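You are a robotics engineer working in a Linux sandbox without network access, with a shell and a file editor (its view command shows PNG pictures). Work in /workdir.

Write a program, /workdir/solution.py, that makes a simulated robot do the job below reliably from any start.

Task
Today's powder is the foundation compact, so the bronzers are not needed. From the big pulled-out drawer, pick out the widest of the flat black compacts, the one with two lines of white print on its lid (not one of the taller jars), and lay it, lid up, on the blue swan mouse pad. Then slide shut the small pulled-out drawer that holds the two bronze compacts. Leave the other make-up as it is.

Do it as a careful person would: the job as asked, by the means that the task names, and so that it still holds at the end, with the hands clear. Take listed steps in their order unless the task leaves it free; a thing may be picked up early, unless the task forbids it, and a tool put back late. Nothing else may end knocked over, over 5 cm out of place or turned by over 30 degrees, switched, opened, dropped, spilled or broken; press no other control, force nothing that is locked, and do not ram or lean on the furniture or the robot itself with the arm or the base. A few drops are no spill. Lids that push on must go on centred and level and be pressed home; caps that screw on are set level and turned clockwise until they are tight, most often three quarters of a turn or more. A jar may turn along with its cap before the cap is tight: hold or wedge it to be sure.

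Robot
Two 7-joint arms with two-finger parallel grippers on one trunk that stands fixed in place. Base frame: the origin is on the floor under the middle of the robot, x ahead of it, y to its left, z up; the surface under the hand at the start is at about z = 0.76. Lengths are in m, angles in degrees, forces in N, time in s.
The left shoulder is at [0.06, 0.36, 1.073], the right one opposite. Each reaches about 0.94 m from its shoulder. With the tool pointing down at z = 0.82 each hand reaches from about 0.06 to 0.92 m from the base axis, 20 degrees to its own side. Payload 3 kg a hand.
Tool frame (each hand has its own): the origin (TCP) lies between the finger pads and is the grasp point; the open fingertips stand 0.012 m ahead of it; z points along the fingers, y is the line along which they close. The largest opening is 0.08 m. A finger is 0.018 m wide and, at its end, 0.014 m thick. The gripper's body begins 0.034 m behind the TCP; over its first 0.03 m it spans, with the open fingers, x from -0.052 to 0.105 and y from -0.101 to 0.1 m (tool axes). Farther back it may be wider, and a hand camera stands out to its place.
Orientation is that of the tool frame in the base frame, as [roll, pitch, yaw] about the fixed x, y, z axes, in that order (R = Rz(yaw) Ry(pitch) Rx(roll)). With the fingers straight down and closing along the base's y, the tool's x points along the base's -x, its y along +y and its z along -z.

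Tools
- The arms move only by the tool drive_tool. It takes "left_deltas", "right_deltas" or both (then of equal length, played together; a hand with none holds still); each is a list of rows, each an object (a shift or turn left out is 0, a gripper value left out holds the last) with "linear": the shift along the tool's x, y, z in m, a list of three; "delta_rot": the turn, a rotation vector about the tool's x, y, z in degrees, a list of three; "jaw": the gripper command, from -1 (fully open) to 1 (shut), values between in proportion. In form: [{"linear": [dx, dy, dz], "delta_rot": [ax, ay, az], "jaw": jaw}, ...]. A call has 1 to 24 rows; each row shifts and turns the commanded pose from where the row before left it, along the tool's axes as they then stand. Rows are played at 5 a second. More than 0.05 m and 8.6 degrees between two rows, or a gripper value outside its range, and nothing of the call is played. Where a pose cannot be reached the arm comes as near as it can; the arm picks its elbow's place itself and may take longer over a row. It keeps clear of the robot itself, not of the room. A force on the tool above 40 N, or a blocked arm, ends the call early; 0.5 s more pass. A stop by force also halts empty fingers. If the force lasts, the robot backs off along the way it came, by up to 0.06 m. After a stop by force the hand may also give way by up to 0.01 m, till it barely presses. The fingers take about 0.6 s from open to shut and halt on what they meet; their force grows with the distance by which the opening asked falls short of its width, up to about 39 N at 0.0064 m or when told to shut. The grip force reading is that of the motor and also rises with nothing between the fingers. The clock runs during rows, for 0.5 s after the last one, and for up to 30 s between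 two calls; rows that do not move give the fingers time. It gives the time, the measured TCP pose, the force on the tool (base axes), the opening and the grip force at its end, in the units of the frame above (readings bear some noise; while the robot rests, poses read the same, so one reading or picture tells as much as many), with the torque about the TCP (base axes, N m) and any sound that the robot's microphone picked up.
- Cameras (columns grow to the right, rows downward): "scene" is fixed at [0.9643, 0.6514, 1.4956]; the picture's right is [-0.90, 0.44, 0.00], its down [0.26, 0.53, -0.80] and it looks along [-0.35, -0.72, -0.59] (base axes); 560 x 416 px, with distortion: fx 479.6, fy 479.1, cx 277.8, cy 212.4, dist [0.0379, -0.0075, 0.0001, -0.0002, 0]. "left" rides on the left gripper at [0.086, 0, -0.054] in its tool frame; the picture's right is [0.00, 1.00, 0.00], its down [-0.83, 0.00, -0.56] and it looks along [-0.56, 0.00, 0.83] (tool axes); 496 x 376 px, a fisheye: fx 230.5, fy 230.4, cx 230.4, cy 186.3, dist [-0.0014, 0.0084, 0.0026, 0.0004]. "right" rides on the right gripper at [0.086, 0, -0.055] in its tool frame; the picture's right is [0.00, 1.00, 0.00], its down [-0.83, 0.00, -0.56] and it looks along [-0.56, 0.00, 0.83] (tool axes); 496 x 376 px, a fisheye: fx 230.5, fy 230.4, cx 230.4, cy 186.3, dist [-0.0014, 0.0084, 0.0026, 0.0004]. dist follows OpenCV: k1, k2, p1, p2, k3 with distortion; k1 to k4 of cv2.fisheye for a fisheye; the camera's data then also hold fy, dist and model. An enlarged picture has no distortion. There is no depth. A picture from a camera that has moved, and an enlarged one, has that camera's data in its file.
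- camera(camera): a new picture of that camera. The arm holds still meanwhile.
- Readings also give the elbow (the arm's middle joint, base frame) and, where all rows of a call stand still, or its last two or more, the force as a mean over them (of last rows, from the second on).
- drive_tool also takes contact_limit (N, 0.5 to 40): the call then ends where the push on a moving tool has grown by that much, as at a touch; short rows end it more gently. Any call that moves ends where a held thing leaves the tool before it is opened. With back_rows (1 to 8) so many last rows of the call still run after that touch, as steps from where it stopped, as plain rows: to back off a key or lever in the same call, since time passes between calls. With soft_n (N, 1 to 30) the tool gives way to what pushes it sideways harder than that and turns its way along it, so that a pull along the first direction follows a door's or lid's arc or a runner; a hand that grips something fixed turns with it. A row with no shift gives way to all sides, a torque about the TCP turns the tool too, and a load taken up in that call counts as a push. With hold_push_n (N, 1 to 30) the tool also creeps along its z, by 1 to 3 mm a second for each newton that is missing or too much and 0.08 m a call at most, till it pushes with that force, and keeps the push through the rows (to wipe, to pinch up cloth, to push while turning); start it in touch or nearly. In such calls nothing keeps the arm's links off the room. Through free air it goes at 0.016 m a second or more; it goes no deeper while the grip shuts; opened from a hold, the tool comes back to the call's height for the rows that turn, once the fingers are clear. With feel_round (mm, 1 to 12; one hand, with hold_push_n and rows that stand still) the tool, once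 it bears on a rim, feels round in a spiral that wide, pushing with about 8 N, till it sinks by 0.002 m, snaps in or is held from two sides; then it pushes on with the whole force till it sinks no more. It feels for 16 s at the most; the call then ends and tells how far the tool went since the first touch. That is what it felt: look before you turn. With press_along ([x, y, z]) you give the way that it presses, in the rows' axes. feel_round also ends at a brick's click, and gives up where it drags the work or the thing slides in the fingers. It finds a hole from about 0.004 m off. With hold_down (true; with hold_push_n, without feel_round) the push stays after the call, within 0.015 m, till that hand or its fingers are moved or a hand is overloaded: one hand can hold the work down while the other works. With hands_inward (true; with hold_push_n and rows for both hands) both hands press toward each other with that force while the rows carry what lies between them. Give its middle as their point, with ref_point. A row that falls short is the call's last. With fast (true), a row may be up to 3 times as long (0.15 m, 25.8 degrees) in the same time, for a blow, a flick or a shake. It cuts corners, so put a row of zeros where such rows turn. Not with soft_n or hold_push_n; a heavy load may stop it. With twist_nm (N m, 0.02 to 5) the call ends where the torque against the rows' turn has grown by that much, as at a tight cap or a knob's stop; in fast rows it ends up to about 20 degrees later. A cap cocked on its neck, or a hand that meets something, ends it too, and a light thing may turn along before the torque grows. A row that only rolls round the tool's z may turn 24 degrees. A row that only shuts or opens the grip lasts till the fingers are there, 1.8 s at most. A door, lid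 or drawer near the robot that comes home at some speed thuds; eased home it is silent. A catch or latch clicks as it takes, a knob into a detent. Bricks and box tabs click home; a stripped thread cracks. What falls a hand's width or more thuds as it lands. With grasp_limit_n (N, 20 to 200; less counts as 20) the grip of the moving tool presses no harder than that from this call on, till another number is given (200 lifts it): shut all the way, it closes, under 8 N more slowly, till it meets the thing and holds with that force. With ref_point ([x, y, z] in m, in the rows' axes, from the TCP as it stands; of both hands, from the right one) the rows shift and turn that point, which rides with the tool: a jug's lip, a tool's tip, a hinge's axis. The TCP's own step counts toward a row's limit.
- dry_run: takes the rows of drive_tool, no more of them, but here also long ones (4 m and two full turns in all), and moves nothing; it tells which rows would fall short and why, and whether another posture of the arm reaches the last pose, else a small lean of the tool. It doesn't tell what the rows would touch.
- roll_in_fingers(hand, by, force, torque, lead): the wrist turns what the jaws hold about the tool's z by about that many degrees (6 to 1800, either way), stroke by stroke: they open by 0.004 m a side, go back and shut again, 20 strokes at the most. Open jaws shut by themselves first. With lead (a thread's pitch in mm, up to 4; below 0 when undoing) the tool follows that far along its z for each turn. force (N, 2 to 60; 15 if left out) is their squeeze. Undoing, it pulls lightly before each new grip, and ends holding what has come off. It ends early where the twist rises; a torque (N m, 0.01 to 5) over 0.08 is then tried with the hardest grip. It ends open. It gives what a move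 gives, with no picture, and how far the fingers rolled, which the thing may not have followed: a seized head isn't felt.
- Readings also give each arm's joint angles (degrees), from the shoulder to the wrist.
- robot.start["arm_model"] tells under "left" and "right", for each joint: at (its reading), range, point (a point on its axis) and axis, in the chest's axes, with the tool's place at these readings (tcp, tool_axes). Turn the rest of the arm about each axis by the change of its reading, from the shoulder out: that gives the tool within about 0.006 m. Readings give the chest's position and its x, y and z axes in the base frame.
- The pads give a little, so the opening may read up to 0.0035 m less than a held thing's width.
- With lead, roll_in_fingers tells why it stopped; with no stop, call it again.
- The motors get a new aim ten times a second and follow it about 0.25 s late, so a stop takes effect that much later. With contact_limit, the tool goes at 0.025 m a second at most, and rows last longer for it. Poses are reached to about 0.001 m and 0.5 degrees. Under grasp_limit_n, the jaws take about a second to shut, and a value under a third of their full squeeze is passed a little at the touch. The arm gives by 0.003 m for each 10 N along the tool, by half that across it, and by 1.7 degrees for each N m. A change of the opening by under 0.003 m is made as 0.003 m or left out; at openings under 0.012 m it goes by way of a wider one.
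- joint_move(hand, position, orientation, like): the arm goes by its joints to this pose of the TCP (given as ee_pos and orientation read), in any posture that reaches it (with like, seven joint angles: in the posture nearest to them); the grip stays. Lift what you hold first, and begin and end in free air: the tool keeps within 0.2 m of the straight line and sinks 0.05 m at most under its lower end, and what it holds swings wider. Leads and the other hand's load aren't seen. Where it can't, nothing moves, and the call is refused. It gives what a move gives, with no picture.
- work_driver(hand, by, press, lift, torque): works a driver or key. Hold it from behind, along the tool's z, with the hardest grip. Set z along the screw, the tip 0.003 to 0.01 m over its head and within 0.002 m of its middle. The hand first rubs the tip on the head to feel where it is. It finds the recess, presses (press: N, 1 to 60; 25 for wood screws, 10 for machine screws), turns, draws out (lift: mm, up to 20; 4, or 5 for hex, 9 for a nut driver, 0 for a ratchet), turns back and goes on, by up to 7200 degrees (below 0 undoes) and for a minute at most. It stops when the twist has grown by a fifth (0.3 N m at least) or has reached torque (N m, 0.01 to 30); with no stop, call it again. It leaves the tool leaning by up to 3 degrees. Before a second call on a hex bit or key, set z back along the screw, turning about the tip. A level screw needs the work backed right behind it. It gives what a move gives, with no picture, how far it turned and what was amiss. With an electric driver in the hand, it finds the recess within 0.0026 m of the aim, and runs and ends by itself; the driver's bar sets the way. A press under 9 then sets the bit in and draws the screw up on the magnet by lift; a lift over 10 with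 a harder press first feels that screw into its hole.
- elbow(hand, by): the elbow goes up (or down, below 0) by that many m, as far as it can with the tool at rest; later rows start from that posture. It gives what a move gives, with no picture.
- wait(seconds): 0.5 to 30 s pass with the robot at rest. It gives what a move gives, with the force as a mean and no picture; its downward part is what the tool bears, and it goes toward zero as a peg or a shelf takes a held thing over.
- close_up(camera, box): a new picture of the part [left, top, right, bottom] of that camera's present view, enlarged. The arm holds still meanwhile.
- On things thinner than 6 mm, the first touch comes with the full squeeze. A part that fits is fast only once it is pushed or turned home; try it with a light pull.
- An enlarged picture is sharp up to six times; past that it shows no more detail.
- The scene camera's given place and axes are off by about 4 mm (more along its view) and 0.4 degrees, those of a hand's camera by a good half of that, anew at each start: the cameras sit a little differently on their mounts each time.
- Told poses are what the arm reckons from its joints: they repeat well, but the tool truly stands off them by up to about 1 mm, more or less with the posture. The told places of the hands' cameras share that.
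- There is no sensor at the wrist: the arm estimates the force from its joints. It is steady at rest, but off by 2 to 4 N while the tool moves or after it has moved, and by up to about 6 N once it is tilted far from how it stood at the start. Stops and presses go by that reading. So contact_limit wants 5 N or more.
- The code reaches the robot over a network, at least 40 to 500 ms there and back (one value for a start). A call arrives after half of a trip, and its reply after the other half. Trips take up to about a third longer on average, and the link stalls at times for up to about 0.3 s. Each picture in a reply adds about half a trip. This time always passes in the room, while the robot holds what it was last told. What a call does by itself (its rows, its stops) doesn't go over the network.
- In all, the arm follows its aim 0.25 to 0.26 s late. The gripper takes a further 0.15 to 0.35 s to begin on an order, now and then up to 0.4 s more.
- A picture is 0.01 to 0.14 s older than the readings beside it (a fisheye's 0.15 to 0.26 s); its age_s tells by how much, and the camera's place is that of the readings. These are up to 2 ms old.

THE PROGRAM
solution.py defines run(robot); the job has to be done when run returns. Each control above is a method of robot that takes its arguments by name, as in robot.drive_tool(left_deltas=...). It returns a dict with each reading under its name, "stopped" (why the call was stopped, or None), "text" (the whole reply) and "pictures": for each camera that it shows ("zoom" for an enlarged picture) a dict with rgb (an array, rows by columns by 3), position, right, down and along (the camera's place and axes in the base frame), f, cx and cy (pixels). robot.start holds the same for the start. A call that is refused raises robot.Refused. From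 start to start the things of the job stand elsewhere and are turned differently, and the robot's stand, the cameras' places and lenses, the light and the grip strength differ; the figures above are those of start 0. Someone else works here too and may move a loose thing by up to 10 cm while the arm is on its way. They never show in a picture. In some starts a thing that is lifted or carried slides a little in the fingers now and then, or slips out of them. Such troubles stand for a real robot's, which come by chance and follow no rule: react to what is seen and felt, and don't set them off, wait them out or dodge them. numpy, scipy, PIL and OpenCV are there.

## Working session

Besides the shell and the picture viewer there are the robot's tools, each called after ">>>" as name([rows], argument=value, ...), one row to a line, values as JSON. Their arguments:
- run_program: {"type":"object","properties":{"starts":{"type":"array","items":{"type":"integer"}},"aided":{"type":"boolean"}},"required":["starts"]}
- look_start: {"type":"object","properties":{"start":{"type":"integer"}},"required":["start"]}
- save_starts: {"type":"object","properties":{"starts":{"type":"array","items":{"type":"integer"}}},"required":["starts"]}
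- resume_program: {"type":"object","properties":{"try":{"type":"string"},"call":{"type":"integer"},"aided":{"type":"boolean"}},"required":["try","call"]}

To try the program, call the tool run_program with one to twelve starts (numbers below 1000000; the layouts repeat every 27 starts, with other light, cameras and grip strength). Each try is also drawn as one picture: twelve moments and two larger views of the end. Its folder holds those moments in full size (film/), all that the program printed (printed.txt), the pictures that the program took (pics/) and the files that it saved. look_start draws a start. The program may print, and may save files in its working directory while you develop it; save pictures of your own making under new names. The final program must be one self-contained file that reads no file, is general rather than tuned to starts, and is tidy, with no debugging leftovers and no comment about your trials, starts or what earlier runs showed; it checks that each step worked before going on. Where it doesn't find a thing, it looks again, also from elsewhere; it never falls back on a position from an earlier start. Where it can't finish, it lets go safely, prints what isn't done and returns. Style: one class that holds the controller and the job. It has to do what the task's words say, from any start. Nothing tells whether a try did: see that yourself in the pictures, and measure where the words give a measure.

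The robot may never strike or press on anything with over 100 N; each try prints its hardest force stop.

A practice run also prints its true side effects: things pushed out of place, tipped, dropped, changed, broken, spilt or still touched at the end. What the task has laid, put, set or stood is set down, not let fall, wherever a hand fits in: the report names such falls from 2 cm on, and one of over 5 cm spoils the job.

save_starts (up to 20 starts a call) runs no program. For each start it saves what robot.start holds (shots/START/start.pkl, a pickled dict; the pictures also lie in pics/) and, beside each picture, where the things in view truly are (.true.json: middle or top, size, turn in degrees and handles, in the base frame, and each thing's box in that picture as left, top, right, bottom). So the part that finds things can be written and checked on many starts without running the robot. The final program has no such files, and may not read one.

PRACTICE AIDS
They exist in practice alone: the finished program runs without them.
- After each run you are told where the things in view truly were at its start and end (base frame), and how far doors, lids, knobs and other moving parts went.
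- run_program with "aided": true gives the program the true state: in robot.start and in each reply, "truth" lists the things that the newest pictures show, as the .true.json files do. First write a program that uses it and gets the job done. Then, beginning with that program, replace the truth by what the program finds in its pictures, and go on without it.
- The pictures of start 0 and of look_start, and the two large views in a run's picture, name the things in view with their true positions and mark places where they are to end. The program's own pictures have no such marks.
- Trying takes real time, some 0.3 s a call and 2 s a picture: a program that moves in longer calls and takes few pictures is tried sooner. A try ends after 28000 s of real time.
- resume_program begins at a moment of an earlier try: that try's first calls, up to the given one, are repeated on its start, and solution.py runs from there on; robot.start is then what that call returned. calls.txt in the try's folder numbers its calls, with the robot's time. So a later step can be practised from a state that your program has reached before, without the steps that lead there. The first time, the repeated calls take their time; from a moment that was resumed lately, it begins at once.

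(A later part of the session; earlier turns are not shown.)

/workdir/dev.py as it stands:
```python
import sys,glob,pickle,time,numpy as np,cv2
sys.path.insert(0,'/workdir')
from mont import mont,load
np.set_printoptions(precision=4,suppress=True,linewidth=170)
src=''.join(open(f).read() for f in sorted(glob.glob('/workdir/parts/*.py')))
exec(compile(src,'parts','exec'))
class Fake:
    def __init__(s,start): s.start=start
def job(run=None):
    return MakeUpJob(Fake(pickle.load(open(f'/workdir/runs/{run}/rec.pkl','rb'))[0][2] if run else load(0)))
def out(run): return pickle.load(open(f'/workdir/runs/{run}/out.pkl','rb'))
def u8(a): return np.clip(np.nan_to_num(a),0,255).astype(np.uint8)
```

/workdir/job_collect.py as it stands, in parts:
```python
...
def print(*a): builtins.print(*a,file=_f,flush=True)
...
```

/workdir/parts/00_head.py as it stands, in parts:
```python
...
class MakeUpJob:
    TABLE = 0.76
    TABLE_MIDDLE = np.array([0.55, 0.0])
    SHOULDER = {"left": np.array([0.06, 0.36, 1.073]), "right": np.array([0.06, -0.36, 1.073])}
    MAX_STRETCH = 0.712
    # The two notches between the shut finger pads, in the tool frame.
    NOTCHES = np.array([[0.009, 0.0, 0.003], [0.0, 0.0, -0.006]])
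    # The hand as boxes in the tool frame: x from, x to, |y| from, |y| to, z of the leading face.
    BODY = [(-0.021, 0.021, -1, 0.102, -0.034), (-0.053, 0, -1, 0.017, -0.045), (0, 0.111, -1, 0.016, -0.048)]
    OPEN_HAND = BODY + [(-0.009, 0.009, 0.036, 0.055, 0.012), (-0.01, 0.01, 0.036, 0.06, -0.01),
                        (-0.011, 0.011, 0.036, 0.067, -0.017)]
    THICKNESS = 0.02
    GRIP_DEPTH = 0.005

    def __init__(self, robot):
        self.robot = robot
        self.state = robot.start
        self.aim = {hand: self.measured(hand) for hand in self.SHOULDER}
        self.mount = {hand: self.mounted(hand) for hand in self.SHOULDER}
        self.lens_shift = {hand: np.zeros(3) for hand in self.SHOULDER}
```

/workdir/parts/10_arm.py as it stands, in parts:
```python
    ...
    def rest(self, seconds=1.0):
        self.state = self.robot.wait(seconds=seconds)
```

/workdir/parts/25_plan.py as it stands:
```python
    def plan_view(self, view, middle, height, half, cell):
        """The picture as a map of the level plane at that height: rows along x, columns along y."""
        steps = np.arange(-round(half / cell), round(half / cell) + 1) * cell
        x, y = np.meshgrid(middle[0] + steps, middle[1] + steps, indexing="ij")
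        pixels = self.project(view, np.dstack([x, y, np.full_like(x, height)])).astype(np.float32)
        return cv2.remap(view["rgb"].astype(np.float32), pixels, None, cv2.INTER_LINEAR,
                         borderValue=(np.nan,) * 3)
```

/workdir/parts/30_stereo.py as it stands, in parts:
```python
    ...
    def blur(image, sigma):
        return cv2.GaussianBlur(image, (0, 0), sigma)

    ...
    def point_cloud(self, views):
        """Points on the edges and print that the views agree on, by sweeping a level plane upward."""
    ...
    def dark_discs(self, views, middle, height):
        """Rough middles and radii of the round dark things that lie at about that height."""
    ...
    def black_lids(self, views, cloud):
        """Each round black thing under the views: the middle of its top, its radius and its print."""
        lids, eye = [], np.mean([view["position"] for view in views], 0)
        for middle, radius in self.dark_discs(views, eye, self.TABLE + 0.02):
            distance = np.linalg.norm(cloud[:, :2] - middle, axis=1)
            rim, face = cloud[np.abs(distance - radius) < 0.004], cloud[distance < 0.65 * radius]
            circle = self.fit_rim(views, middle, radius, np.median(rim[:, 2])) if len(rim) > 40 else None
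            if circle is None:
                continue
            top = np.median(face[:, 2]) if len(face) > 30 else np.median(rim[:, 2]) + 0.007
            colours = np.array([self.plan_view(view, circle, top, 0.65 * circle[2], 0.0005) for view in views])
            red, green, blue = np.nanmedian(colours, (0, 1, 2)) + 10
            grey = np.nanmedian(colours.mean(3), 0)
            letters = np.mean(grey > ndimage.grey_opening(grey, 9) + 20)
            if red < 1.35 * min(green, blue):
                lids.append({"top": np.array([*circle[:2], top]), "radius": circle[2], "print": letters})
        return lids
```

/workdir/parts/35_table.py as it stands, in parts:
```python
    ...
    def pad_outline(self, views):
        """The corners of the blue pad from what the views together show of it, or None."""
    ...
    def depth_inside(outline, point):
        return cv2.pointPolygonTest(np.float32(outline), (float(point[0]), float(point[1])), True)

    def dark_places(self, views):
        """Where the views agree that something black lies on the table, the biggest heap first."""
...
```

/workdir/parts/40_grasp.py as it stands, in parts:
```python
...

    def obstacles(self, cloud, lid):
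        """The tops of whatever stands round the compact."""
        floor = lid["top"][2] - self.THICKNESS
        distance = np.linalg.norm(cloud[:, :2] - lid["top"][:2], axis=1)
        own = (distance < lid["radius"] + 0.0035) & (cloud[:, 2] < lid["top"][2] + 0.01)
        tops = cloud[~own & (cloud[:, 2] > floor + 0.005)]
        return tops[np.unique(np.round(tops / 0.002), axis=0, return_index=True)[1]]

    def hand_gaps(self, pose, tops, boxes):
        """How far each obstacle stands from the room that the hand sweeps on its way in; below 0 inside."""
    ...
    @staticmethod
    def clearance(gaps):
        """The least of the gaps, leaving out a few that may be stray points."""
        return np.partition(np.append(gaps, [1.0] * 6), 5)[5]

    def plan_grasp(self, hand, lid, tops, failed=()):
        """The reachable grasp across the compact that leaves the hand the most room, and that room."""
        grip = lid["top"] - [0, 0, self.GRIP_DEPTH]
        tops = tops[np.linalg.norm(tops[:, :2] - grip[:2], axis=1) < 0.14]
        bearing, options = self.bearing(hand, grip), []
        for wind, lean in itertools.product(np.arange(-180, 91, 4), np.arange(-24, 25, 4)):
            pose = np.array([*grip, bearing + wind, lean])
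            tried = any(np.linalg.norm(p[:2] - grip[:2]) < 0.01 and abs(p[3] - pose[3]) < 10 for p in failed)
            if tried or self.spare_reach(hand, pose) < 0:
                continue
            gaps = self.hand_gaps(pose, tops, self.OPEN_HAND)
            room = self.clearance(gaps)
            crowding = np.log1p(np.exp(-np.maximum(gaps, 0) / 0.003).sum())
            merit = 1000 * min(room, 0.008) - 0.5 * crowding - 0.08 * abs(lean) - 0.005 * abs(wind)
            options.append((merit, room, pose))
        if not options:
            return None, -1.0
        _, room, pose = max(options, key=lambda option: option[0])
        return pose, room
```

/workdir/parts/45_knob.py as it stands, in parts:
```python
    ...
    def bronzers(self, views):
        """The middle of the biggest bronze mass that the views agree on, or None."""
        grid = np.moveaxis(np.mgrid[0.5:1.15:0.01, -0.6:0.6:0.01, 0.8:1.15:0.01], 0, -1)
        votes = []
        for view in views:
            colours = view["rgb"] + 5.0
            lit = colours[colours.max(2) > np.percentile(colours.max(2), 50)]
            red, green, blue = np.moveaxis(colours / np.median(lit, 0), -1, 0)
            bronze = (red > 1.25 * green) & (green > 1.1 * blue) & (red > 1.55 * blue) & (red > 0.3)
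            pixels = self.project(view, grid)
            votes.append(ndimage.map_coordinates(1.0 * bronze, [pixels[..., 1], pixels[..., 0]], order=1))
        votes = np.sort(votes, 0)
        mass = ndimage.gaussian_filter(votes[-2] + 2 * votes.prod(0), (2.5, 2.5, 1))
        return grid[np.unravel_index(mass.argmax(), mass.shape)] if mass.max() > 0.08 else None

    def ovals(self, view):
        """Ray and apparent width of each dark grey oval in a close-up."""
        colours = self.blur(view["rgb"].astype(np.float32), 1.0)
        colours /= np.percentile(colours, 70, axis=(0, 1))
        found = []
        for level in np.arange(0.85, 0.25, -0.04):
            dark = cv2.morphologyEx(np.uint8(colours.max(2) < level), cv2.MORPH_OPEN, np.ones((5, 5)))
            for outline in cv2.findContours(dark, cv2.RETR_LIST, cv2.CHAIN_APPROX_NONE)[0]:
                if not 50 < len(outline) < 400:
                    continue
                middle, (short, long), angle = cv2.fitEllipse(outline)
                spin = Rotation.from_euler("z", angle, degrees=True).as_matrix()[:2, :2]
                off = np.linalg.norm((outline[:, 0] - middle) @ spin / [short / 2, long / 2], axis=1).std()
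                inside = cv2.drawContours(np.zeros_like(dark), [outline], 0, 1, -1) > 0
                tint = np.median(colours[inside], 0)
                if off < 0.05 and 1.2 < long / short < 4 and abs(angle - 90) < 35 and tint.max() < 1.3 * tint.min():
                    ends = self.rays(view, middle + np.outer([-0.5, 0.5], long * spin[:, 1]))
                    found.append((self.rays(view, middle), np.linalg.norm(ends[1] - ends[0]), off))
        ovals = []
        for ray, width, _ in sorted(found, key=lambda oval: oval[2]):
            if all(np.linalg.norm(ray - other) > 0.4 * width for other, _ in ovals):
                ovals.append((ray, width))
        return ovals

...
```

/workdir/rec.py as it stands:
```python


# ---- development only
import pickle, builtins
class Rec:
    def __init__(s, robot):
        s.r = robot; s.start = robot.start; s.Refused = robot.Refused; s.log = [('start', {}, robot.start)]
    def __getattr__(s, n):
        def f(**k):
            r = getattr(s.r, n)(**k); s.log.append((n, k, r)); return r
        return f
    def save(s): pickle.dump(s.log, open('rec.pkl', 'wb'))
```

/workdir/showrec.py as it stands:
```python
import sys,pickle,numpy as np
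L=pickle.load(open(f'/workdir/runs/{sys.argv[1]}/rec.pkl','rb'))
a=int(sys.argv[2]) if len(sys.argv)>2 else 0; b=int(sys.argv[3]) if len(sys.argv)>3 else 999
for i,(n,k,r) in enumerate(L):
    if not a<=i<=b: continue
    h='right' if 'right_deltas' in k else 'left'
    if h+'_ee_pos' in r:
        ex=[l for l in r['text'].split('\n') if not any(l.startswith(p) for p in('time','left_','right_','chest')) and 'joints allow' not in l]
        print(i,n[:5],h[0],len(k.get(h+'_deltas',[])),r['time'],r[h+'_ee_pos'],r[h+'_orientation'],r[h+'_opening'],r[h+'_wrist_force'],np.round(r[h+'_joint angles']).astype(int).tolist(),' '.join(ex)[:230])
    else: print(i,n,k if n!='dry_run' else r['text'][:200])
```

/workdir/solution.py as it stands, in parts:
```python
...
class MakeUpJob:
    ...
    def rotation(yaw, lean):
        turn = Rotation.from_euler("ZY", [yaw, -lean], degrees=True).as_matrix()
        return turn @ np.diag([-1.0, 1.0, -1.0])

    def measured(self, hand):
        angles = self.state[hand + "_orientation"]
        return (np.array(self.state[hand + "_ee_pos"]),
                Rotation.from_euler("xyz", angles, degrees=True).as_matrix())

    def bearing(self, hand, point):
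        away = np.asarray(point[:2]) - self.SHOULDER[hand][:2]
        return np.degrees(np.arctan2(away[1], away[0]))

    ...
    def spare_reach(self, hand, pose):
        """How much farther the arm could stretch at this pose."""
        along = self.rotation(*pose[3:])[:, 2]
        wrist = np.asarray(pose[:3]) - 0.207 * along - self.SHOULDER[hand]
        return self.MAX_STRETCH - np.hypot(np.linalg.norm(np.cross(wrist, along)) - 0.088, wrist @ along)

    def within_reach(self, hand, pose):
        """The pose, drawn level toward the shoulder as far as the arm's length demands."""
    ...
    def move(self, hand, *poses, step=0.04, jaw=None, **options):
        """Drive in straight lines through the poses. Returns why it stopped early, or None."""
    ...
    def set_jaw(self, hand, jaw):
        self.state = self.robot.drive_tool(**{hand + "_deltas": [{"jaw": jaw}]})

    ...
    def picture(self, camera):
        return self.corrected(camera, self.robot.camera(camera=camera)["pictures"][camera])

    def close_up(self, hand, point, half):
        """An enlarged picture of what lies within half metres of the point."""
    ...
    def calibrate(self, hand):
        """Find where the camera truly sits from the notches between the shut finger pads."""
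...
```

View /workdir/v/a.png

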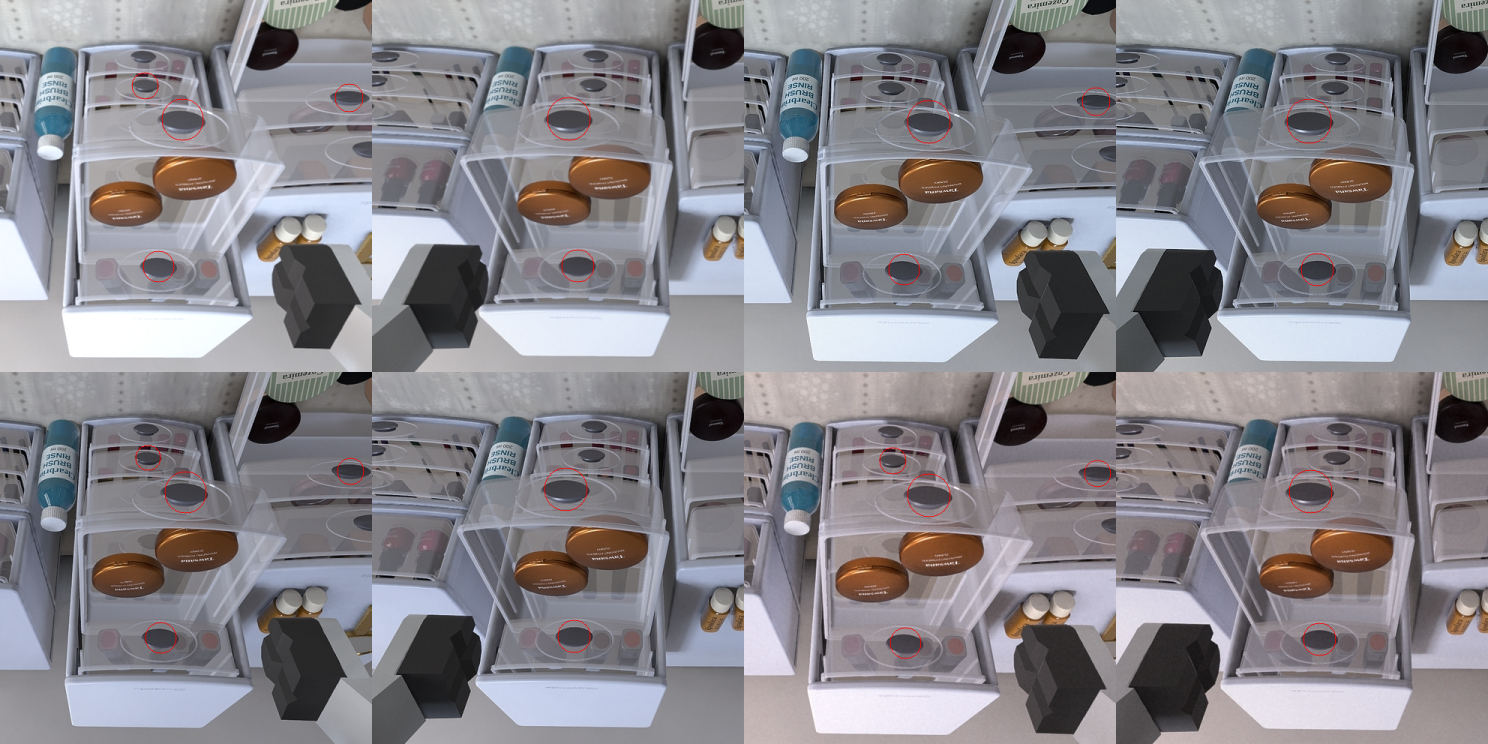

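```bash
cd /workdir && python3 - <<'E'
p='parts/45_knob.py'; s=open(p).read()
s=s.replace('''                if not 50 < len(outline) < 400:
                    continue
                middle, (short, long), angle = cv2.fitEllipse(outline)
''','''                if not 50 < len(outline) < 400:
                    continue
                inside = cv2.fillConvexPoly(np.zeros_like(dark), cv2.convexHull(outline), 1)
                if cv2.contourArea(outline) < 0.78 * inside.sum():
                    continue
                outline = cv2.findContours(inside, cv2.RETR_EXTERNAL, cv2.CHAIN_APPROX_NONE)[0][0]
                middle, (short, long), angle = cv2.fitEllipse(outline)
''').replace('''                inside = cv2.drawContours(np.zeros_like(dark), [outline], 0, 1, -1) > 0
                tint = np.median(colours[inside], 0)''','''                tint = np.median(colours[inside > 0], 0)''').replace("off < 0.05","off < 0.06")
s=s.replace('''        votes = np.sort(votes, 0)
        mass = ndimage.gaussian_filter(votes[-2] + 2 * votes.prod(0), (2.5, 2.5, 1))
        return grid[np.unravel_index(mass.argmax(), mass.shape)] if mass.max() > 0.08 else None''','''        mass = ndimage.gaussian_filter(np.prod(votes, 0), (3, 3, 1))
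        return grid[np.unravel_index(mass.argmax(), mass.shape)] if mass.max() > 0.1 else None''')
open(p,'w').write(s)

p='parts/30_stereo.py'; s=open(p).read()
s+='''
    def lid_shift(self, lid, view):
        """How far the lid's print lies in a new picture from where it was measured, or None."""
        def lettering(views, half):
            plans = [self.plan_view(v, lid["top"], lid["top"][2], half, 0.00025).mean(2) for v in views]
            grey = np.nan_to_num(np.mean(plans, 0))
            return self.blur(grey, 2) - self.blur(grey, 7)
        match = cv2.matchTemplate(lettering([view], 0.034), lettering(lid["views"], 0.024), cv2.TM_CCOEFF_NORMED)
        if match.max() < 0.45:
            return None
        return 0.00025 * (np.array(np.unravel_index(match.argmax(), match.shape)) - 40)
'''
s=s.replace('''lids.append({"top": np.array([*circle[:2], top]), "radius": circle[2], "print": letters})''','''lids.append({"top": np.array([*circle[:2], top]), "radius": circle[2], "print": letters,
                             "views": views, "cloud": cloud})''')
open(p,'w').write(s)

p='parts/40_grasp.py'; s=open(p).read()
s=s.replace("def obstacles(self, cloud, lid):","def obstacles(self, lid):").replace('''        floor = lid["top"][2] - self.THICKNESS
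''','''        cloud, floor = lid["cloud"], lid["top"][2] - self.THICKNESS
''')
s=s.replace("tried = any(np.linalg.norm(p[:2] - grip[:2]) < 0.01 and abs(p[3] - pose[3]) < 10 for p in failed)\n            if tried or","tries = sum(np.linalg.norm(p[:2] - grip[:2]) < 0.01 and abs(p[3] - pose[3]) < 10 for p in failed)\n            if tries > 1 or")
s+='''
    def way_clear(self, hand, held, radius, tops):
        """The pose, a short level shift away, from which the compact rises free of its neighbours."""
        tops = tops[np.linalg.norm(tops[:, :2] - held[:2], axis=1) < 0.17]

        def room(pose):
            beside = np.linalg.norm(tops[:, :2] - pose[:2], axis=1) - radius
            return np.array([self.clearance(beside), self.clearance(self.hand_gaps(pose, tops, self.OPEN_HAND))])

        least = np.minimum(room(held) - 0.0007, [0.002, 0.004])
        best, merit = held, min(room(held)[0], 0.02)
        for heading in np.radians(np.arange(0, 360, 10)):
            for length in np.arange(0.004, 0.05, 0.004):
                pose = held + length * np.array([np.cos(heading), np.sin(heading), 0, 0, 0])
                free = room(pose)
                if (free < least).any() or self.spare_reach(hand, pose) < 0:
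                    break
                if min(free[0], 0.02) - 0.05 * length > merit:
                    best, merit = pose, min(free[0], 0.02) - 0.05 * length
        return best

    @staticmethod
    def off_line(points, start, end):
        """Level distances of points from a stretch of straight line."""
        line, away = end[:2] - start[:2], points[:, :2] - start[:2]
        share = np.clip(away @ line / (line @ line + 1e-12), 0, 1)
        return np.linalg.norm(away - share[:, None] * line, axis=1)

    def route(self, start, goal, radius, tops):
        """Poses from start to goal that clear the obstacles and otherwise keep the compact low."""
        corners = [start, goal]
        if np.sum((self.off_line(tops, start, goal) < radius) & (tops[:, 2] > self.TABLE + 0.06)) > 15:
            exits = [start - 0.19 * np.array([np.cos(a), np.sin(a), 0, 0, 0]) for a in np.radians(np.arange(-24, 25, 2))]
            low = tops[tops[:, 2] < self.TABLE + 0.06]
            corners.insert(1, min(exits, key=lambda end: np.maximum(radius + 0.005 - self.off_line(low, start, end), 0).sum()))
        path = [start]
        for a, b in zip(corners, corners[1:]):
            count = max(np.linalg.norm(b[:2] - a[:2]) / 0.012, abs(b[3] - a[3]) / 4, 1)
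            path += list(np.linspace(a, b, int(np.ceil(count)) + 1)[1:])
        height = goal[2]
        for pose in reversed(path):
            distance = np.linalg.norm(tops[:, :2] - pose[:2], axis=1)
            needed = np.where(distance < radius + 0.035, tops[:, 2] + 0.028, tops[:, 2] - 0.012)
            height = max(height, -self.clearance(-needed[distance < 0.135], ceiling=0))
            pose = pose.copy()
            pose[2] = height
            yield pose
'''
s=s.replace('''    def clearance(gaps):''','''    def clearance(gaps, ceiling=1.0):''').replace("[1.0] * 6","[ceiling] * 6")
s=s.replace('''        height = goal[2]
        for pose in reversed(path):
            distance = np.linalg.norm(tops[:, :2] - pose[:2], axis=1)
            needed = np.where(distance < radius + 0.035, tops[:, 2] + 0.028, tops[:, 2] - 0.012)
            height = max(height, -self.clearance(-needed[distance < 0.135], ceiling=0))
            pose = pose.copy()
            pose[2] = height
            yield pose
''','''        path, height = np.array(path), goal[2]
        for pose in path[::-1]:
            distance = np.linalg.norm(tops[:, :2] - pose[:2], axis=1)
            needed = np.where(distance < radius + 0.035, tops[:, 2] + 0.028, tops[:, 2] - 0.012)
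            pose[2] = height = max(height, -self.clearance(-needed[distance < 0.135]))
        for before, pose in zip(path, path[1:]):
            pose[2] = max(pose[2], before[2] - 0.012)
        return path
''').replace('''    def clearance(gaps, ceiling=1.0):''','''    def clearance(gaps):''').replace("[ceiling] * 6","[1.0] * 6")
open(p,'w').write(s)
p='parts/00_head.py'; s=open(p).read()
s=s.replace("    MAX_STRETCH",'''    PARK = {"left": [0.35, 0.70, 1.25, -40, 0], "right": [0.35, -0.70, 1.25, 40, 0]}
    TRAVEL_HEIGHT = 1.08
    MAX_STRETCH''')
s=s.replace("    THICKNESS = 0.02\n","    THICKNESS = 0.02\n    LEAST_RADIUS = 0.035\n")
s+="        self.pad = None\n"
open(p,'w').write(s)
E
cat > parts/50_look.py <<'E'

    # -------------------------------------------------------------- looking

    def rise(self, hand):
        """Draw the hand back along its fingers, then up to where it can travel freely."""
        pose = self.pose(hand)
        if pose[2] < self.TRAVEL_HEIGHT - 0.02:
            back = self.backed(pose, 0.04)
            self.move(hand, back, step=0.01)
            self.move(hand, [*back[:2], self.TRAVEL_HEIGHT, *back[3:]])

    def backed(self, pose, distance):
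        return pose - distance * np.array([*self.rotation(*pose[3:])[:, 2], 0, 0])

    def park(self, hand):
        if np.linalg.norm(self.pose(hand)[:3] - self.PARK[hand][:3]) > 0.02:
            self.rise(hand)
            self.move(hand, self.PARK[hand])

    def take_turn(self, hand):
        """Get the other hand out of the way and this one up in free air."""
        self.park("right" if hand == "left" else "left")
        self.rise(hand)

    def nearer_hand(self, point):
        return "left" if point[1] > -0.06 else "right"

    def place_camera(self, hand, eye, yaw, lean):
        self.move(hand, [*(eye - self.rotation(yaw, lean) @ self.mount[hand]["position"]), yaw, lean], jaw=-1)

    def look_down(self, hand, place, offset, height):
        """A close-up of the table round the place from nearly straight above it."""
        far = np.linalg.norm(place[:2] - self.SHOULDER[hand][:2]) > 0.52
        eye = np.array([*(place[:2] + offset), height])
        self.place_camera(hand, eye, self.bearing(hand, place) - 160 * far, -17)
        return self.close_up(hand, np.array([*place[:2], self.TABLE + 0.02]), 0.19)

    def all_cameras(self):
        self.rest(0.5)
        return [self.picture(camera) for camera in ("left", "right", "scene")]

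    def survey(self, ahead=0.40, aside=0.2):
        """Pictures of the whole table with both hands high above it."""
        for hand, side in (("left", aside), ("right", aside - 0.6)):
            self.rise(hand)
            self.move(hand, [ahead, side, 1.22, 0, 0], jaw=-1)
        return self.all_cameras()

    def find_pad(self, views):
        """Update the pad's outline, looking from other places if these views show too little of it."""
        for ahead, aside in ((0.40, 0.2), (0.33, 0.35), (0.5, 0.1), None):
            outline = self.pad_outline(views)
            if outline is not None and np.linalg.norm(outline[1:3] - outline[:2], axis=1).min() > 0.14:
                self.pad = outline
                return
            views = self.survey(ahead, aside)

    def measure_compact(self, place):
        """The widest flat black compact round the place, measured from three sides, or None."""
        for _ in range(3):
            hand = self.nearer_hand(place)
            self.take_turn(hand)
            views = [self.look_down(hand, place, 0.05 * np.array([np.cos(a), np.sin(a)]), 1.15)
                     for a in np.radians([75, -45, 195])]
            lids = [lid for lid in self.black_lids(views, self.point_cloud(views))
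                    if lid["radius"] > self.LEAST_RADIUS and lid["top"][2] < self.TABLE + 0.043]
            if not lids:
                return None
            lid = dict(max(lids, key=lambda lid: lid["radius"]), hand=hand)
            if np.linalg.norm(lid["top"][:2] - place[:2]) < 0.045:
                break
            place = lid["top"]
        return lid

    def find_compact(self, place, views):
        """Look where the compact should be, then at every black thing on the table."""
        lid = None if place is None else self.measure_compact(place)
        for ahead, aside in ((0.40, 0.2), (0.5, 0.3), (0.34, 0.1)):
            if lid:
                break
            for heap in self.dark_places(views or self.survey(ahead, aside)):
                hand = self.nearer_hand(heap)
                self.take_turn(hand)
                discs = self.dark_discs([self.look_down(hand, heap, [-0.05, 0], 1.27)], heap, self.TABLE + 0.025)
                for middle, radius in sorted(discs, key=lambda disc: -disc[1])[:2]:
                    if not lid and radius > self.LEAST_RADIUS:
                        lid = self.measure_compact(middle)
                if lid:
                    break
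            views = None
        if not lid:
            raise RuntimeError("the wide black compact is nowhere to be seen")
        return lid
E
cat > parts/60_compact.py <<'E'

    # ---------------------------------------------------------- the compact

    def holds(self, hand):
        return self.state[hand + "_opening"] > 0.06 and self.state[hand + "_grip_force"] > 8

    def pick(self, hand, lid, grasp):
        """Straddle the compact and grip it. False if it has moved or the hand is in the way."""
        hover = self.backed(grasp, 0.075)
        self.move(hand, [*hover[:2], self.TRAVEL_HEIGHT, *hover[3:]], hover, jaw=-1)
        shift = self.lid_shift(lid, self.close_up(hand, lid["top"], 0.055))
        if shift is None:
            return False
        grasp = grasp + [*shift, 0, 0, 0]
        if self.move(hand, self.backed(grasp, 0.022), step=0.005, contact_limit=7):
            return False
        self.rest()
        grasp[:2] += (self.aim[hand][0] - self.measured(hand)[0])[:2]
        self.move(hand, self.backed(grasp, 0.022))
        if self.move(hand, grasp, step=0.003, contact_limit=7):
            if self.measured(hand)[0][2] > grasp[2] + 0.005:
                return False
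            self.move(hand, self.backed(self.pose(hand), 0.002))
        self.set_jaw(hand, 1)
        if self.holds(hand) and abs(self.state[hand + "_opening"] - 2 * lid["radius"]) < 0.006:
            return True
        self.set_jaw(hand, -1)
        return False

    def landing(self, hand, held, radius, tops):
        """Where to set the compact down: on the pad's middle, or short of it for the other hand to go on."""
        middle, options = self.pad.mean(0), []
        for turn in np.arange(-60, 61, 10):
            pose = np.array([*middle, self.TABLE + 0.019, held[3] + turn, held[4]])
            pose = self.within_reach(hand, pose)
            if -190 < pose[3] - self.bearing(hand, pose) < 100:
                room = min(self.clearance(self.hand_gaps(pose, tops, self.OPEN_HAND)), 0.015)
                options.append((np.linalg.norm(pose[:2] - middle) - 5 * room + 0.0001 * abs(turn), pose))
        pose = min(options, key=lambda option: option[0])[1]
        on_pad = self.depth_inside(self.pad, pose) > radius + 0.015
        while not on_pad and self.depth_inside(self.pad, pose) > -radius - 0.01:
            pose[:2] += 0.01 * (held[:2] - middle) / np.linalg.norm(held[:2] - middle)
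        return pose, on_pad

    def carry(self, hand, lid, tops):
        """Bring the gripped compact over its landing place, checking on arrival that the pad is still there."""
        radius, held = lid["radius"], self.pose(hand) + [0, 0, 0.003, 0, 0]
        self.move(hand, held, self.way_clear(hand, held, radius, tops), step=0.006)
        for _ in range(5):
            if not self.holds(hand):
                return
            goal, on_pad = self.landing(hand, self.pose(hand), radius, tops)
            if self.move(hand, *self.route(self.pose(hand), goal + [0, 0, 0.028, 0, 0], radius, tops), step=0.018):
                continue
            outline = self.pad_outline(self.all_cameras())
            if not on_pad or outline is None or self.depth_inside(outline, goal) > radius + 0.015:
                return
            self.pad = outline

    def set_down(self, hand):
        """Lower the hand until what it holds rests on something, and let go."""
        touched = None
        while self.holds(hand):
            pose = self.pose(hand)
            stopped = self.move(hand, [*pose[:2], self.TABLE + 0.008, *pose[3:]], step=0.003, contact_limit=5)
            height = self.measured(hand)[0][2]
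            if not stopped or height < self.TABLE + 0.024 or (touched and touched - height < 0.002):
                break
            touched = height
            self.move(hand, self.pose(hand) + [0, 0, 0.003, 0, 0])
        self.set_jaw(hand, -1)

    def lay_compact(self):
        views = self.survey()
        self.find_pad(views)
        place, failed = None, []
        for _ in range(12):
            lid = self.find_compact(place, views)
            hand, place, views = lid["hand"], lid["top"], None
            if self.depth_inside(self.pad, place) > -0.15:
                self.find_pad(self.all_cameras())
            if self.depth_inside(self.pad, place) > lid["radius"] + 0.008:
                return
            tops = self.obstacles(lid)
            grasp, room = self.plan_grasp(hand, lid, tops, failed)
            if room < -0.002:
                raise RuntimeError("there is no room for the hand round the compact")
            if not self.pick(hand, lid, grasp):
                failed.append(grasp)
                continue
            self.carry(hand, lid, tops)
            self.set_down(hand)
            place = self.pose(hand)[:3]
        raise RuntimeError("the compact did not stay on the pad")
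E
cat > parts/70_drawer.py <<'E'

    # ----------------------------------------------------------- the drawer

    def find_bronzers(self, hand):
        for ahead, sides in ((0.52, (-0.3, 0.0)), (0.58, (-0.15, 0.12)), (0.58, (-0.5, -0.25))):
            views = []
            for side in sides:
                self.move(hand, [ahead, side, 1.33, 0, 20], jaw=-1)
                self.rest(0.5)
                views.append(self.picture(hand))
            bronze = self.bronzers(views)
            if bronze is not None:
                return bronze
        raise RuntimeError("the bronze compacts are nowhere to be seen")

    def find_knob(self, hand, guess):
        """The foremost knob near the guess, and where it would stand in line with the shut drawers' knobs."""
        for back, up, spread in ((0.24, 0.18, 0.05), (0.27, 0.14, 0.07), (0.22, 0.22, 0.04), (0.3, 0.2, 0.09)):
            views = []
            for side in (-spread, spread):
                self.place_camera(hand, guess + [-back, side, up], 0, 20)
                views.append(self.close_up(hand, guess + [0.05, 0, 0], 0.13))
            knobs = self.knobs(views)
            near = knobs[(np.abs(knobs - guess) < [0.1, 0.06, 0.035]).all(1)]
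            if len(near):
                knob = near[np.linalg.norm((near - guess) * [0.3, 1, 2], axis=1).argmin()]
                away = knobs - knob
                others = knobs[(np.abs(away[:, 1]) < 0.012 + 0.2 * np.abs(away[:, 0])) & (away[:, 0] > -0.02)
                               & (np.abs(away[:, 2]) > 0.03) & (np.abs(away[:, 2]) < 0.08)]
                if len(others):
                    return knob, np.array([*np.median(others[:, :2], 0), knob[2]])
        raise RuntimeError("the knob of the bronzers' drawer is not to be made out")

    def push_knob(self, hand, knob, home):
        """Push the knob gently home with the shut fingertips."""
        line = home - knob if home[0] - knob[0] > 0.05 else np.array([1.0, 0, 0])
        line = line / np.linalg.norm(line)
        heading = np.degrees(np.arctan2(line[1], line[0]))
        tip = 0.015 * line + [0, 0, 0.003]
        stances = [[*(home - tip + 0.012 * line), heading + turn, lean]
                   for turn in np.arange(-14, 15, 2) for lean in np.arange(58, 80, 3)]
        end = np.array(max(stances, key=lambda pose: 1000 * min(self.spare_reach(hand, pose), 0)
                           - 0.1 * abs(pose[3] - heading) - 0.02 * pose[4]))
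        before = np.array([*(knob - tip - 0.03 * line), *end[3:]])
        self.move(hand, before - [*(0.07 * line), 0, 0], before, step=0.025, jaw=1)
        for _ in range(3):
            stopped = self.move(hand, end, step=0.005, contact_limit=9)
            if not stopped or (home - tip - self.measured(hand)[0]) @ line < 0.006:
                break
        self.move(hand, self.pose(hand) - [*(0.1 * line), 0, 0], step=0.02)

    def shut_drawer(self):
        hand = "right"
        self.take_turn(hand)
        knob, home = self.find_knob(hand, self.find_bronzers(hand) - [0.12, 0, -0.005])
        for _ in range(3):
            self.push_knob(hand, knob, home)
            knob, home = self.find_knob(hand, home - [0.03, 0, 0])
            if home[0] - knob[0] < 0.005:
                return
        raise RuntimeError("the drawer does not go all the way in")

    # -------------------------------------------------------------- the job

    def run(self):
        steps = {"lay the compact on the mouse pad": self.lay_compact,
                 "shut the bronzers' drawer": self.shut_drawer}
        try:
            for hand in self.SHOULDER:
                self.set_jaw(hand, 1)
                self.calibrate(hand)
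            for name in list(steps):
                steps[name]()
                del steps[name]
        except (RuntimeError, self.robot.Refused) as trouble:
            print(f"Not done: {'; '.join(steps)} ({trouble}).")
        for hand in self.SHOULDER:
            if self.holds(hand):
                self.set_down(hand)
            self.park(hand)


def run(robot):
    MakeUpJob(robot).run()
E
python3 - <<'E'
p='/workdir/parts/50_look.py'; s=open(p).read()
s=s.replace('''        for ahead, aside in ((0.40, 0.2), (0.33, 0.35), (0.5, 0.1), None):
            outline = self.pad_outline(views)
            if outline is not None and np.linalg.norm(outline[1:3] - outline[:2], axis=1).min() > 0.14:
                self.pad = outline
                return
            views = self.survey(ahead, aside)
''','''        for stand in (None, *self.SURVEY_STANDS):
            outline = self.pad_outline(self.survey(*stand) if stand else views)
            if outline is not None and np.linalg.norm(outline[1:3] - outline[:2], axis=1).min() > 0.14:
                self.pad = outline
                return
        raise RuntimeError("the blue mouse pad is nowhere to be seen")
''').replace("def survey(self, ahead=0.40, aside=0.2):","def survey(self, ahead, aside):").replace("for ahead, aside in ((0.40, 0.2), (0.5, 0.3), (0.34, 0.1)):","for stand in self.SURVEY_STANDS:").replace("self.survey(ahead, aside)):","self.survey(*stand)):")
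open(p,'w').write(s)
p='/workdir/parts/60_compact.py'; s=open(p).read()
s=s.replace("views = self.survey()","views = self.survey(*self.SURVEY_STANDS[0])"); open(p,'w').write(s)
p='/workdir/parts/00_head.py'; s=open(p).read()
s=s.replace("    TRAVEL_HEIGHT","    SURVEY_STANDS = [(0.40, 0.2), (0.5, 0.3), (0.34, 0.1)]\n    TRAVEL_HEIGHT"); open(p,'w').write(s)
E
cat > tail.py <<'E'


def _short(x, d=0):
    if isinstance(x, np.ndarray): return str(np.round(x, 4).tolist()) if x.size <= 8 else 'arr%s' % (x.shape,)
    if isinstance(x, dict): return 'view' if 'rgb' in x else '{' + ','.join(k + ':' + _short(v) for k, v in x.items() if k not in ('views', 'cloud')) + '}'
    if isinstance(x, (list, tuple)): return '[' + ','.join(_short(v) for v in x[:6]) + ']'
    if isinstance(x, (float, np.floating)): return '%.4f' % x
    return str(x)
_tf = None
def _wrap(n):
    f = getattr(MakeUpJob, n)
    def g(self, *a, **k):
        r = f(self, *a, **k)
        builtins.print(len(self.robot.log) - 1, self.state.get('time'), n, _short(r), file=_tf, flush=True)
        if n == 'measure_compact' and r: _lids.append(r)
        return r
    setattr(MakeUpJob, n, g)
_lids = []
for _n in ('pad_outline dark_places black_lids measure_compact plan_grasp lid_shift pick way_clear landing carry set_down bronzers knobs find_knob push_knob calibrate '
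           'plan_drag drag turn_over').split():
    if hasattr(MakeUpJob, _n): _wrap(_n)
def run(robot):
    global _tf
    _tf = open('trace.txt', 'w'); r = Rec(robot); j = MakeUpJob(r)
    try: HOOK(j) if 'HOOK' in globals() else j.run()
    finally:
        builtins.print('shift', _short(j.lens_shift), file=_tf, flush=True); r.save(); pickle.dump(_lids, open('lids.pkl', 'wb'))
E
cat > mk.sh <<'E'
#!/bin/sh
# mk.sh            -> development build with tracing;  mk.sh final -> the program alone;  mk.sh FILE -> with a test hook
cd /workdir
if [ "$1" = final ]; then cat parts/*.py > solution.py; else cat parts/*.py rec.py tail.py $1 > solution.py; fi
python3 -c "import solution" && python3 -m pyflakes solution.py 2>/dev/null | grep -v redefinition
exit 0
E
chmod +x mk.sh && ./mk.sh && cat > /tmp/a.py <<'E'
import sys; sys.path.insert(0,'/workdir')
from dev import *
import warnings; warnings.simplefilter('ignore')
j=job()
for run in ('013_start13','013_start19','013_start22'):
    o=out(run); C=np.array(o['T']['large black compact']['centre']); j.pad=j.pad_outline([o['S'],o['SR'],o['scene']])
    P=j.point_cloud(o['tri']); lid=max([l for l in j.black_lids(o['tri'],P) if l['top'][2]<0.802],key=lambda l:l['radius'])
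    t=time.time(); tops=j.obstacles(lid); pose,room=j.plan_grasp('left',lid,tops); print(run,len(tops),pose,room,time.time()-t,j.lid_shift(lid,o['hover']),lid['top']-C)
    h=pose+[0,0,0.003,0,0]; w=j.way_clear('left',h,lid['radius'],tops); g,on=j.landing('left',w,lid['radius'],tops); r=j.route(w,g+[0,0,0.028,0,0],lid['radius'],tops)
    print('  ',w-h,g,on,time.time()-t,np.round((r[::4,:3]-[C[0],C[1],0])*1e3).astype(int).tolist())
    print('  ',np.round((j.knobs(o['knob'])-o['T']['upper narrow unit middle drawer']['handles'][0])*1e3).tolist())
E
python3 /tmp/a.py
```

```text
013_start13 3717 [  0.8204   0.0262   0.7885 -39.697   12.    ] 0.0012379038059838338 0.10612034797668457 [-0.0033  0.0003] [0.0024 0.0012 0.0155]
   [-0.0154 -0.0184  0.      0.      0.    ] [  0.4035  -0.0835   0.779  -39.697   12.    ] True 0.18549561500549316 [[-13, -17, 909], [-56, 2, 909], [-100, 22, 909], [-143, 41, 909], [-187, 60, 897], [-225, 32, 869], [-263, 4, 845], [-301, -24, 807], [-339, -52, 807], [-377, -80, 807], [-415, -109, 807]]
   [[153.0, -5.0, 50.0], [1.0, 1.0, -3.0], [157.0, -5.0, -182.0]]
013_start19 4015 [  0.8189   0.0259   0.7888 -47.76    12.    ] 0.0037557070300964467 0.11139941215515137 [-0.002  -0.0008] [0.0009 0.0009 0.0158]
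   [-0.0214 -0.018   0.      0.      0.    ] [  0.5534   0.0031   0.779  -47.76    12.    ] True 0.19966673851013184 [[-21, -17, 866], [-64, 2, 866], [-107, 22, 866], [-151, 41, 865], [-194, 60, 865], [-222, 27, 840], [-251, -6, 825]]
   [[146.0, -6.0, 52.0], [-4.0, 1.0, 0.0], [149.0, -5.0, -175.0]]
013_start22 4007 [  0.718    0.2221   0.7894 -47.8376   0.    ] 0.006555058020622115 0.5497479438781738 [-0.001   0.0033] [-0.     -0.0029  0.0164]
   [-0.0214 -0.018   0.      0.      0.    ] [  0.395    0.1655   0.779  -47.8376   0.    ] True 0.653285026550293 [[-21, -21, 866], [-69, -26, 866], [-116, -31, 866], [-163, -36, 866], [-210, -41, 854], [-255, -48, 826], [-301, -56, 807]]
   [[143.0, -6.0, 52.0], [-5.0, 1.0, -0.0], [145.0, -5.0, -174.0]]
```

```bash
cd /workdir && python3 - <<'E'
p='parts/40_grasp.py'; s=open(p).read()
a=s.index("        corners = [start, goal]"); b=s.index("        path = [start]")
s=s[:a]+'''        corners, tall = [start, goal], tops[:, 2] > self.TABLE + 0.06
        if np.sum(self.off_line(tops[tall], start, goal) < radius) > 15:
            lanes = [[start, start + [-0.04, side, 0, 0, 0], start + [-0.19, side, 0, 0, 0]]
                     for side in np.arange(-0.06, 0.061, 0.002)]
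            corners[:1] = min(lanes, key=lambda lane: sum(
                np.maximum(radius + 0.008 - self.off_line(tops[~tall], a, b), 0).sum()
                for a, b in zip(lane, lane[1:])))
'''+s[b:]
open(p,'w').write(s)
E
./mk.sh; cat > tr.sh <<'E'
#!/bin/sh
for d in "$@"; do echo "== $d"; cut -c1-${W:-230} /workdir/runs/$d/trace.txt | grep -v -e pad_outline -e calibrate -e dark_places -e measure_compact; done
E
chmod +x tr.sh
```

```text
(no output)
```

>>> run_program(starts=[5], aided=true)

```text
start 5: the program ran to its end; ended at 237 s after 140 calls; force stops 0; side effects: none; picture: runs/014_start5/film.png
truly, at the start (base frame, m): large black compact middle [0.718, 0.075, 0.778], turned -88.0 degrees; swan mouse pad top [0.311, -0.157, 0.764], turned 106.0 degrees; upper narrow unit middle drawer middle [0.852, -0.156, 1.008], slid to 0.15 (shut 0.0, open 0.176); sunny bronzer compact lid middle [0.828, -0.127, 1.011], turned to -0.0 degrees (shut 0.0, open 115.0)
truly, at the end (base frame, m): large black compact middle [0.311, -0.154, 0.77], turned -90.0 degrees; swan mouse pad top [0.311, -0.157, 0.764], turned 106.0 degrees; upper narrow unit middle drawer middle [1.014, -0.163, 1.008], slid to 0.0 (shut 0.0, open 0.176)
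truly, parts that move: upper narrow unit middle drawer slides from 0 (shut) to 176 (open) mm: 150 at the start, -0 to 150 on the way, 0 at the end; sunny bronzer compact lid turns from 0 (shut) to 115 (open) degrees: -0 at the start, -0 to -0 on the way, -0 at the end; little peach compact lid turns from 0 (shut) to 115 (open) degrees: -0 at the start, -0 to -0 on the way, -0 at the end; lilac compact lid turns from 0 (shut) to 115 (open) degrees: -0 at the start, -0 to -0 on the way, -0 at the end; large black compact lid turns from 0 (shut) to 115 (open) degrees: -0 at the start, -0 to 0.1 on the way, -0 at the end; large unit bottom drawer slides from 0 (shut) to 306 (open) mm: 301 at the start, 300.2 to 301 on the way, 300.2 at the end; grey compact lid turns from 0 (shut) to 115 (open) degrees: -0 at the start, -0 to -0 on the way, -0 at the end; small black compact lid turns from 0 (shut) to 115 (open) degrees: -0 at the start, -0 to -0 on the way, -0 at the end
solution.py:243: RuntimeWarning: All-NaN slice encountered
  shade = np.nanmedian([self.shade(view, middle, height, 0.17, 0.001) for view in views], 0)
```

```bash
cd /workdir && W=330 ./tr.sh 014_start5; grep -c . runs/014_start5/calls.txt; python3 showrec.py 014_start5 | grep -v -e close_up -e camera -e wait | awk 'length>135 || NR%6==0' | cut -c1-250 | head -40
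```

```text
== 014_start5
26 29.1 black_lids [{top:[0.7915, 0.0808, 0.7919],radius:0.0282,print:0.0812},{top:[0.7207, 0.0754, 0.7952],radius:0.0383,print:0.0956},{top:[0.7509, 0.1559, 0.7929],radius:0.0312,print:0.0766}]
26 29.1 plan_grasp [[0.7207, 0.0754, 0.7902, -47.3038, 12.0],0.0001]
30 41.0 lid_shift [-0.005, 0.0018]
35 50.0 pick True
35 50.0 way_clear [0.6939, 0.0587, 0.7932, -47.3038, 12.0]
36 51.8 carry None
37 53.0 set_down None
48 68.1 black_lids [{top:[0.7915, 0.0807, 0.7909],radius:0.0283,print:0.0873},{top:[0.6993, 0.0572, 0.7945],radius:0.0384,print:0.0954},{top:[0.7507, 0.1559, 0.7922],radius:0.0313,print:0.0764},{top:[0.8646, -0.003, 0.8124],radius:0.0349,print:0.0437}]
48 68.1 plan_grasp [[0.6993, 0.0572, 0.7895, -73.3468, 0.0],0.0084]
51 78.8 lid_shift [-0.0032, 0.0015]
55 86.0 pick False
66 100.5 black_lids [{top:[0.7917, 0.0807, 0.7919],radius:0.0282,print:0.0875},{top:[0.6994, 0.057, 0.7958],radius:0.0383,print:0.0984},{top:[0.751, 0.1557, 0.7931],radius:0.0312,print:0.0759},{top:[0.8647, -0.0028, 0.8124],radius:0.0349,print:0.0435}]
66 100.5 plan_grasp [[0.6994, 0.057, 0.7908, -77.3574, 0.0],0.0100]
69 110.8 lid_shift [-0.0032, 0.0023]
73 118.1 pick False
84 132.3 black_lids [{top:[0.7921, 0.0806, 0.7918],radius:0.0283,print:0.0846},{top:[0.6997, 0.0567, 0.795],radius:0.0383,print:0.0963},{top:[0.7514, 0.1557, 0.7929],radius:0.0313,print:0.0775},{top:[0.8651, -0.003, 0.8132],radius:0.0349,print:0.0440}]
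84 132.3 plan_grasp [[0.6997, 0.0567, 0.79, -65.3651, 0.0],0.0049]
87 142.9 lid_shift [-0.0038, 0.0015]
92 151.7 pick True
92 151.7 way_clear [0.6967, 0.0592, 0.793, -65.3651, 0.0]
93 152.8 landing [[0.3114, -0.153, 0.779, -65.3651, 0.0],True]
99 164.6 carry None
101 168.9 set_down None
113 190.0 black_lids [{top:[0.3101, -0.1536, 0.7874],radius:0.0385,print:0.0998}]
123 202.9 bronzers [0.83, -0.14, 1.01]
129 210.3 knobs arr(3, 3)
129 210.3 find_knob [[0.7352, -0.1487, 1.0167],[0.8845, -0.1548, 1.0167]]
133 224.9 push_knob None
139 231.2 knobs arr(5, 3)
139 231.2 find_knob [[0.8971, -0.1549, 1.0173],[0.8967, -0.155, 1.0173]]
shift {left:[0.0032, -0.0035, -0.0032],right:[0.0, 0.0, 0.0]}
140
13 drive r 8 12.3 [0.3505, -0.7003, 1.2505] [179.8, -0.1, -139.8] 0.0796 [0.8, 0.6, -0.8] [0, -27, -38, 112, -16, 89, -75] 
27 drive l 24 38.7 [0.711, 0.0868, 0.9014] [179.8, 12.0, 132.5] 0.0796 [0.2, -1.0, 0.8] [36, 35, -15, 99, 22, 38, -40] 
36 drive l 6 51.8 [0.6944, 0.0591, 0.7941] [179.9, 11.9, 132.5] 0.0768 [-0.3, -0.8, 0.1] [36, 46, -12, 98, 26, 28, -41] 
46 drive l 3 66.5 [0.5806, 0.0516, 1.0728] [-179.9, -17.2, -5.5] 0.08 [0.3, -0.2, 0.5] [35, 3, -3, 120, -11, 43, -146] 
55 drive l 8 86.0 [0.6967, 0.0589, 0.7993] [-179.9, -0.1, 106.6] 0.0798 [0.2, -0.8, 1.5] [35, 49, -12, 88, 13, 45, -55] stopped in row 8 (left hand): the force on the tool changed by as much as was asked; the commanded pose now lies on the row's line
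57 drive l 7 89.5 [0.6947, 0.0597, 1.0798] [-180.0, -0.1, 106.7] 0.08 [-0.8, -0.9, 0.0] [37, 29, -16, 78, 8, 75, -52] 
72 drive l 1 116.0 [0.6961, 0.0591, 0.813] [179.8, 0.1, 102.6] 0.08 [-1.7, 0.1, 0.1] [34, 47, -11, 89, 11, 45, -58] 
73 drive l 8 118.1 [0.6967, 0.0597, 0.7994] [179.9, 0.1, 102.6] 0.0798 [-0.3, -0.1, 1.3] [34, 48, -10, 88, 11, 44, -58] stopped in row 8 (left hand): the force on the tool changed by as much as was asked; the commanded pose now lies on the row's line
82 drive l 3 130.8 [0.5846, 0.0491, 1.0718] [179.9, -17.1, -5.3] 0.08 [0.4, -0.8, 1.5] [33, 4, -1, 119, -11, 43, -146] 
93 drive l 2 152.8 [0.6958, 0.0581, 0.7932] [179.9, 0.1, 114.7] 0.0768 [0.9, 0.6, -0.3] [33, 49, -9, 88, 10, 44, -46] 
100 drive l 14 167.5 [0.3108, -0.154, 0.7823] [179.9, 0.1, 114.8] 0.0757 [-0.5, -0.8, 0.9] [68, 32, -4, 121, 5, 26, -4] stopped in row 11 (left hand): the force on the tool changed by as much as was asked; the commanded pose now lies on the row's lin
103 drive l 7 172.4 [0.3107, -0.1534, 1.08] [179.9, 0.1, 114.8] 0.08 [0.1, -0.9, 0.1] [67, 4, -3, 113, 0, 64, -1] 
121 drive r 8 201.8 [0.5206, -0.0004, 1.3274] [-179.9, 19.7, -179.8] 0.0796 [-0.3, 0.6, -1.0] [7, -3, 34, 89, -11, 79, 42] 
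133 drive r 5 224.9 [0.7828, -0.1514, 1.0102] [-179.8, 57.8, 177.8] 0.0 [-0.3, 1.3, 1.0] [-119, -43, 125, 110, -24, -13, 60] 
```

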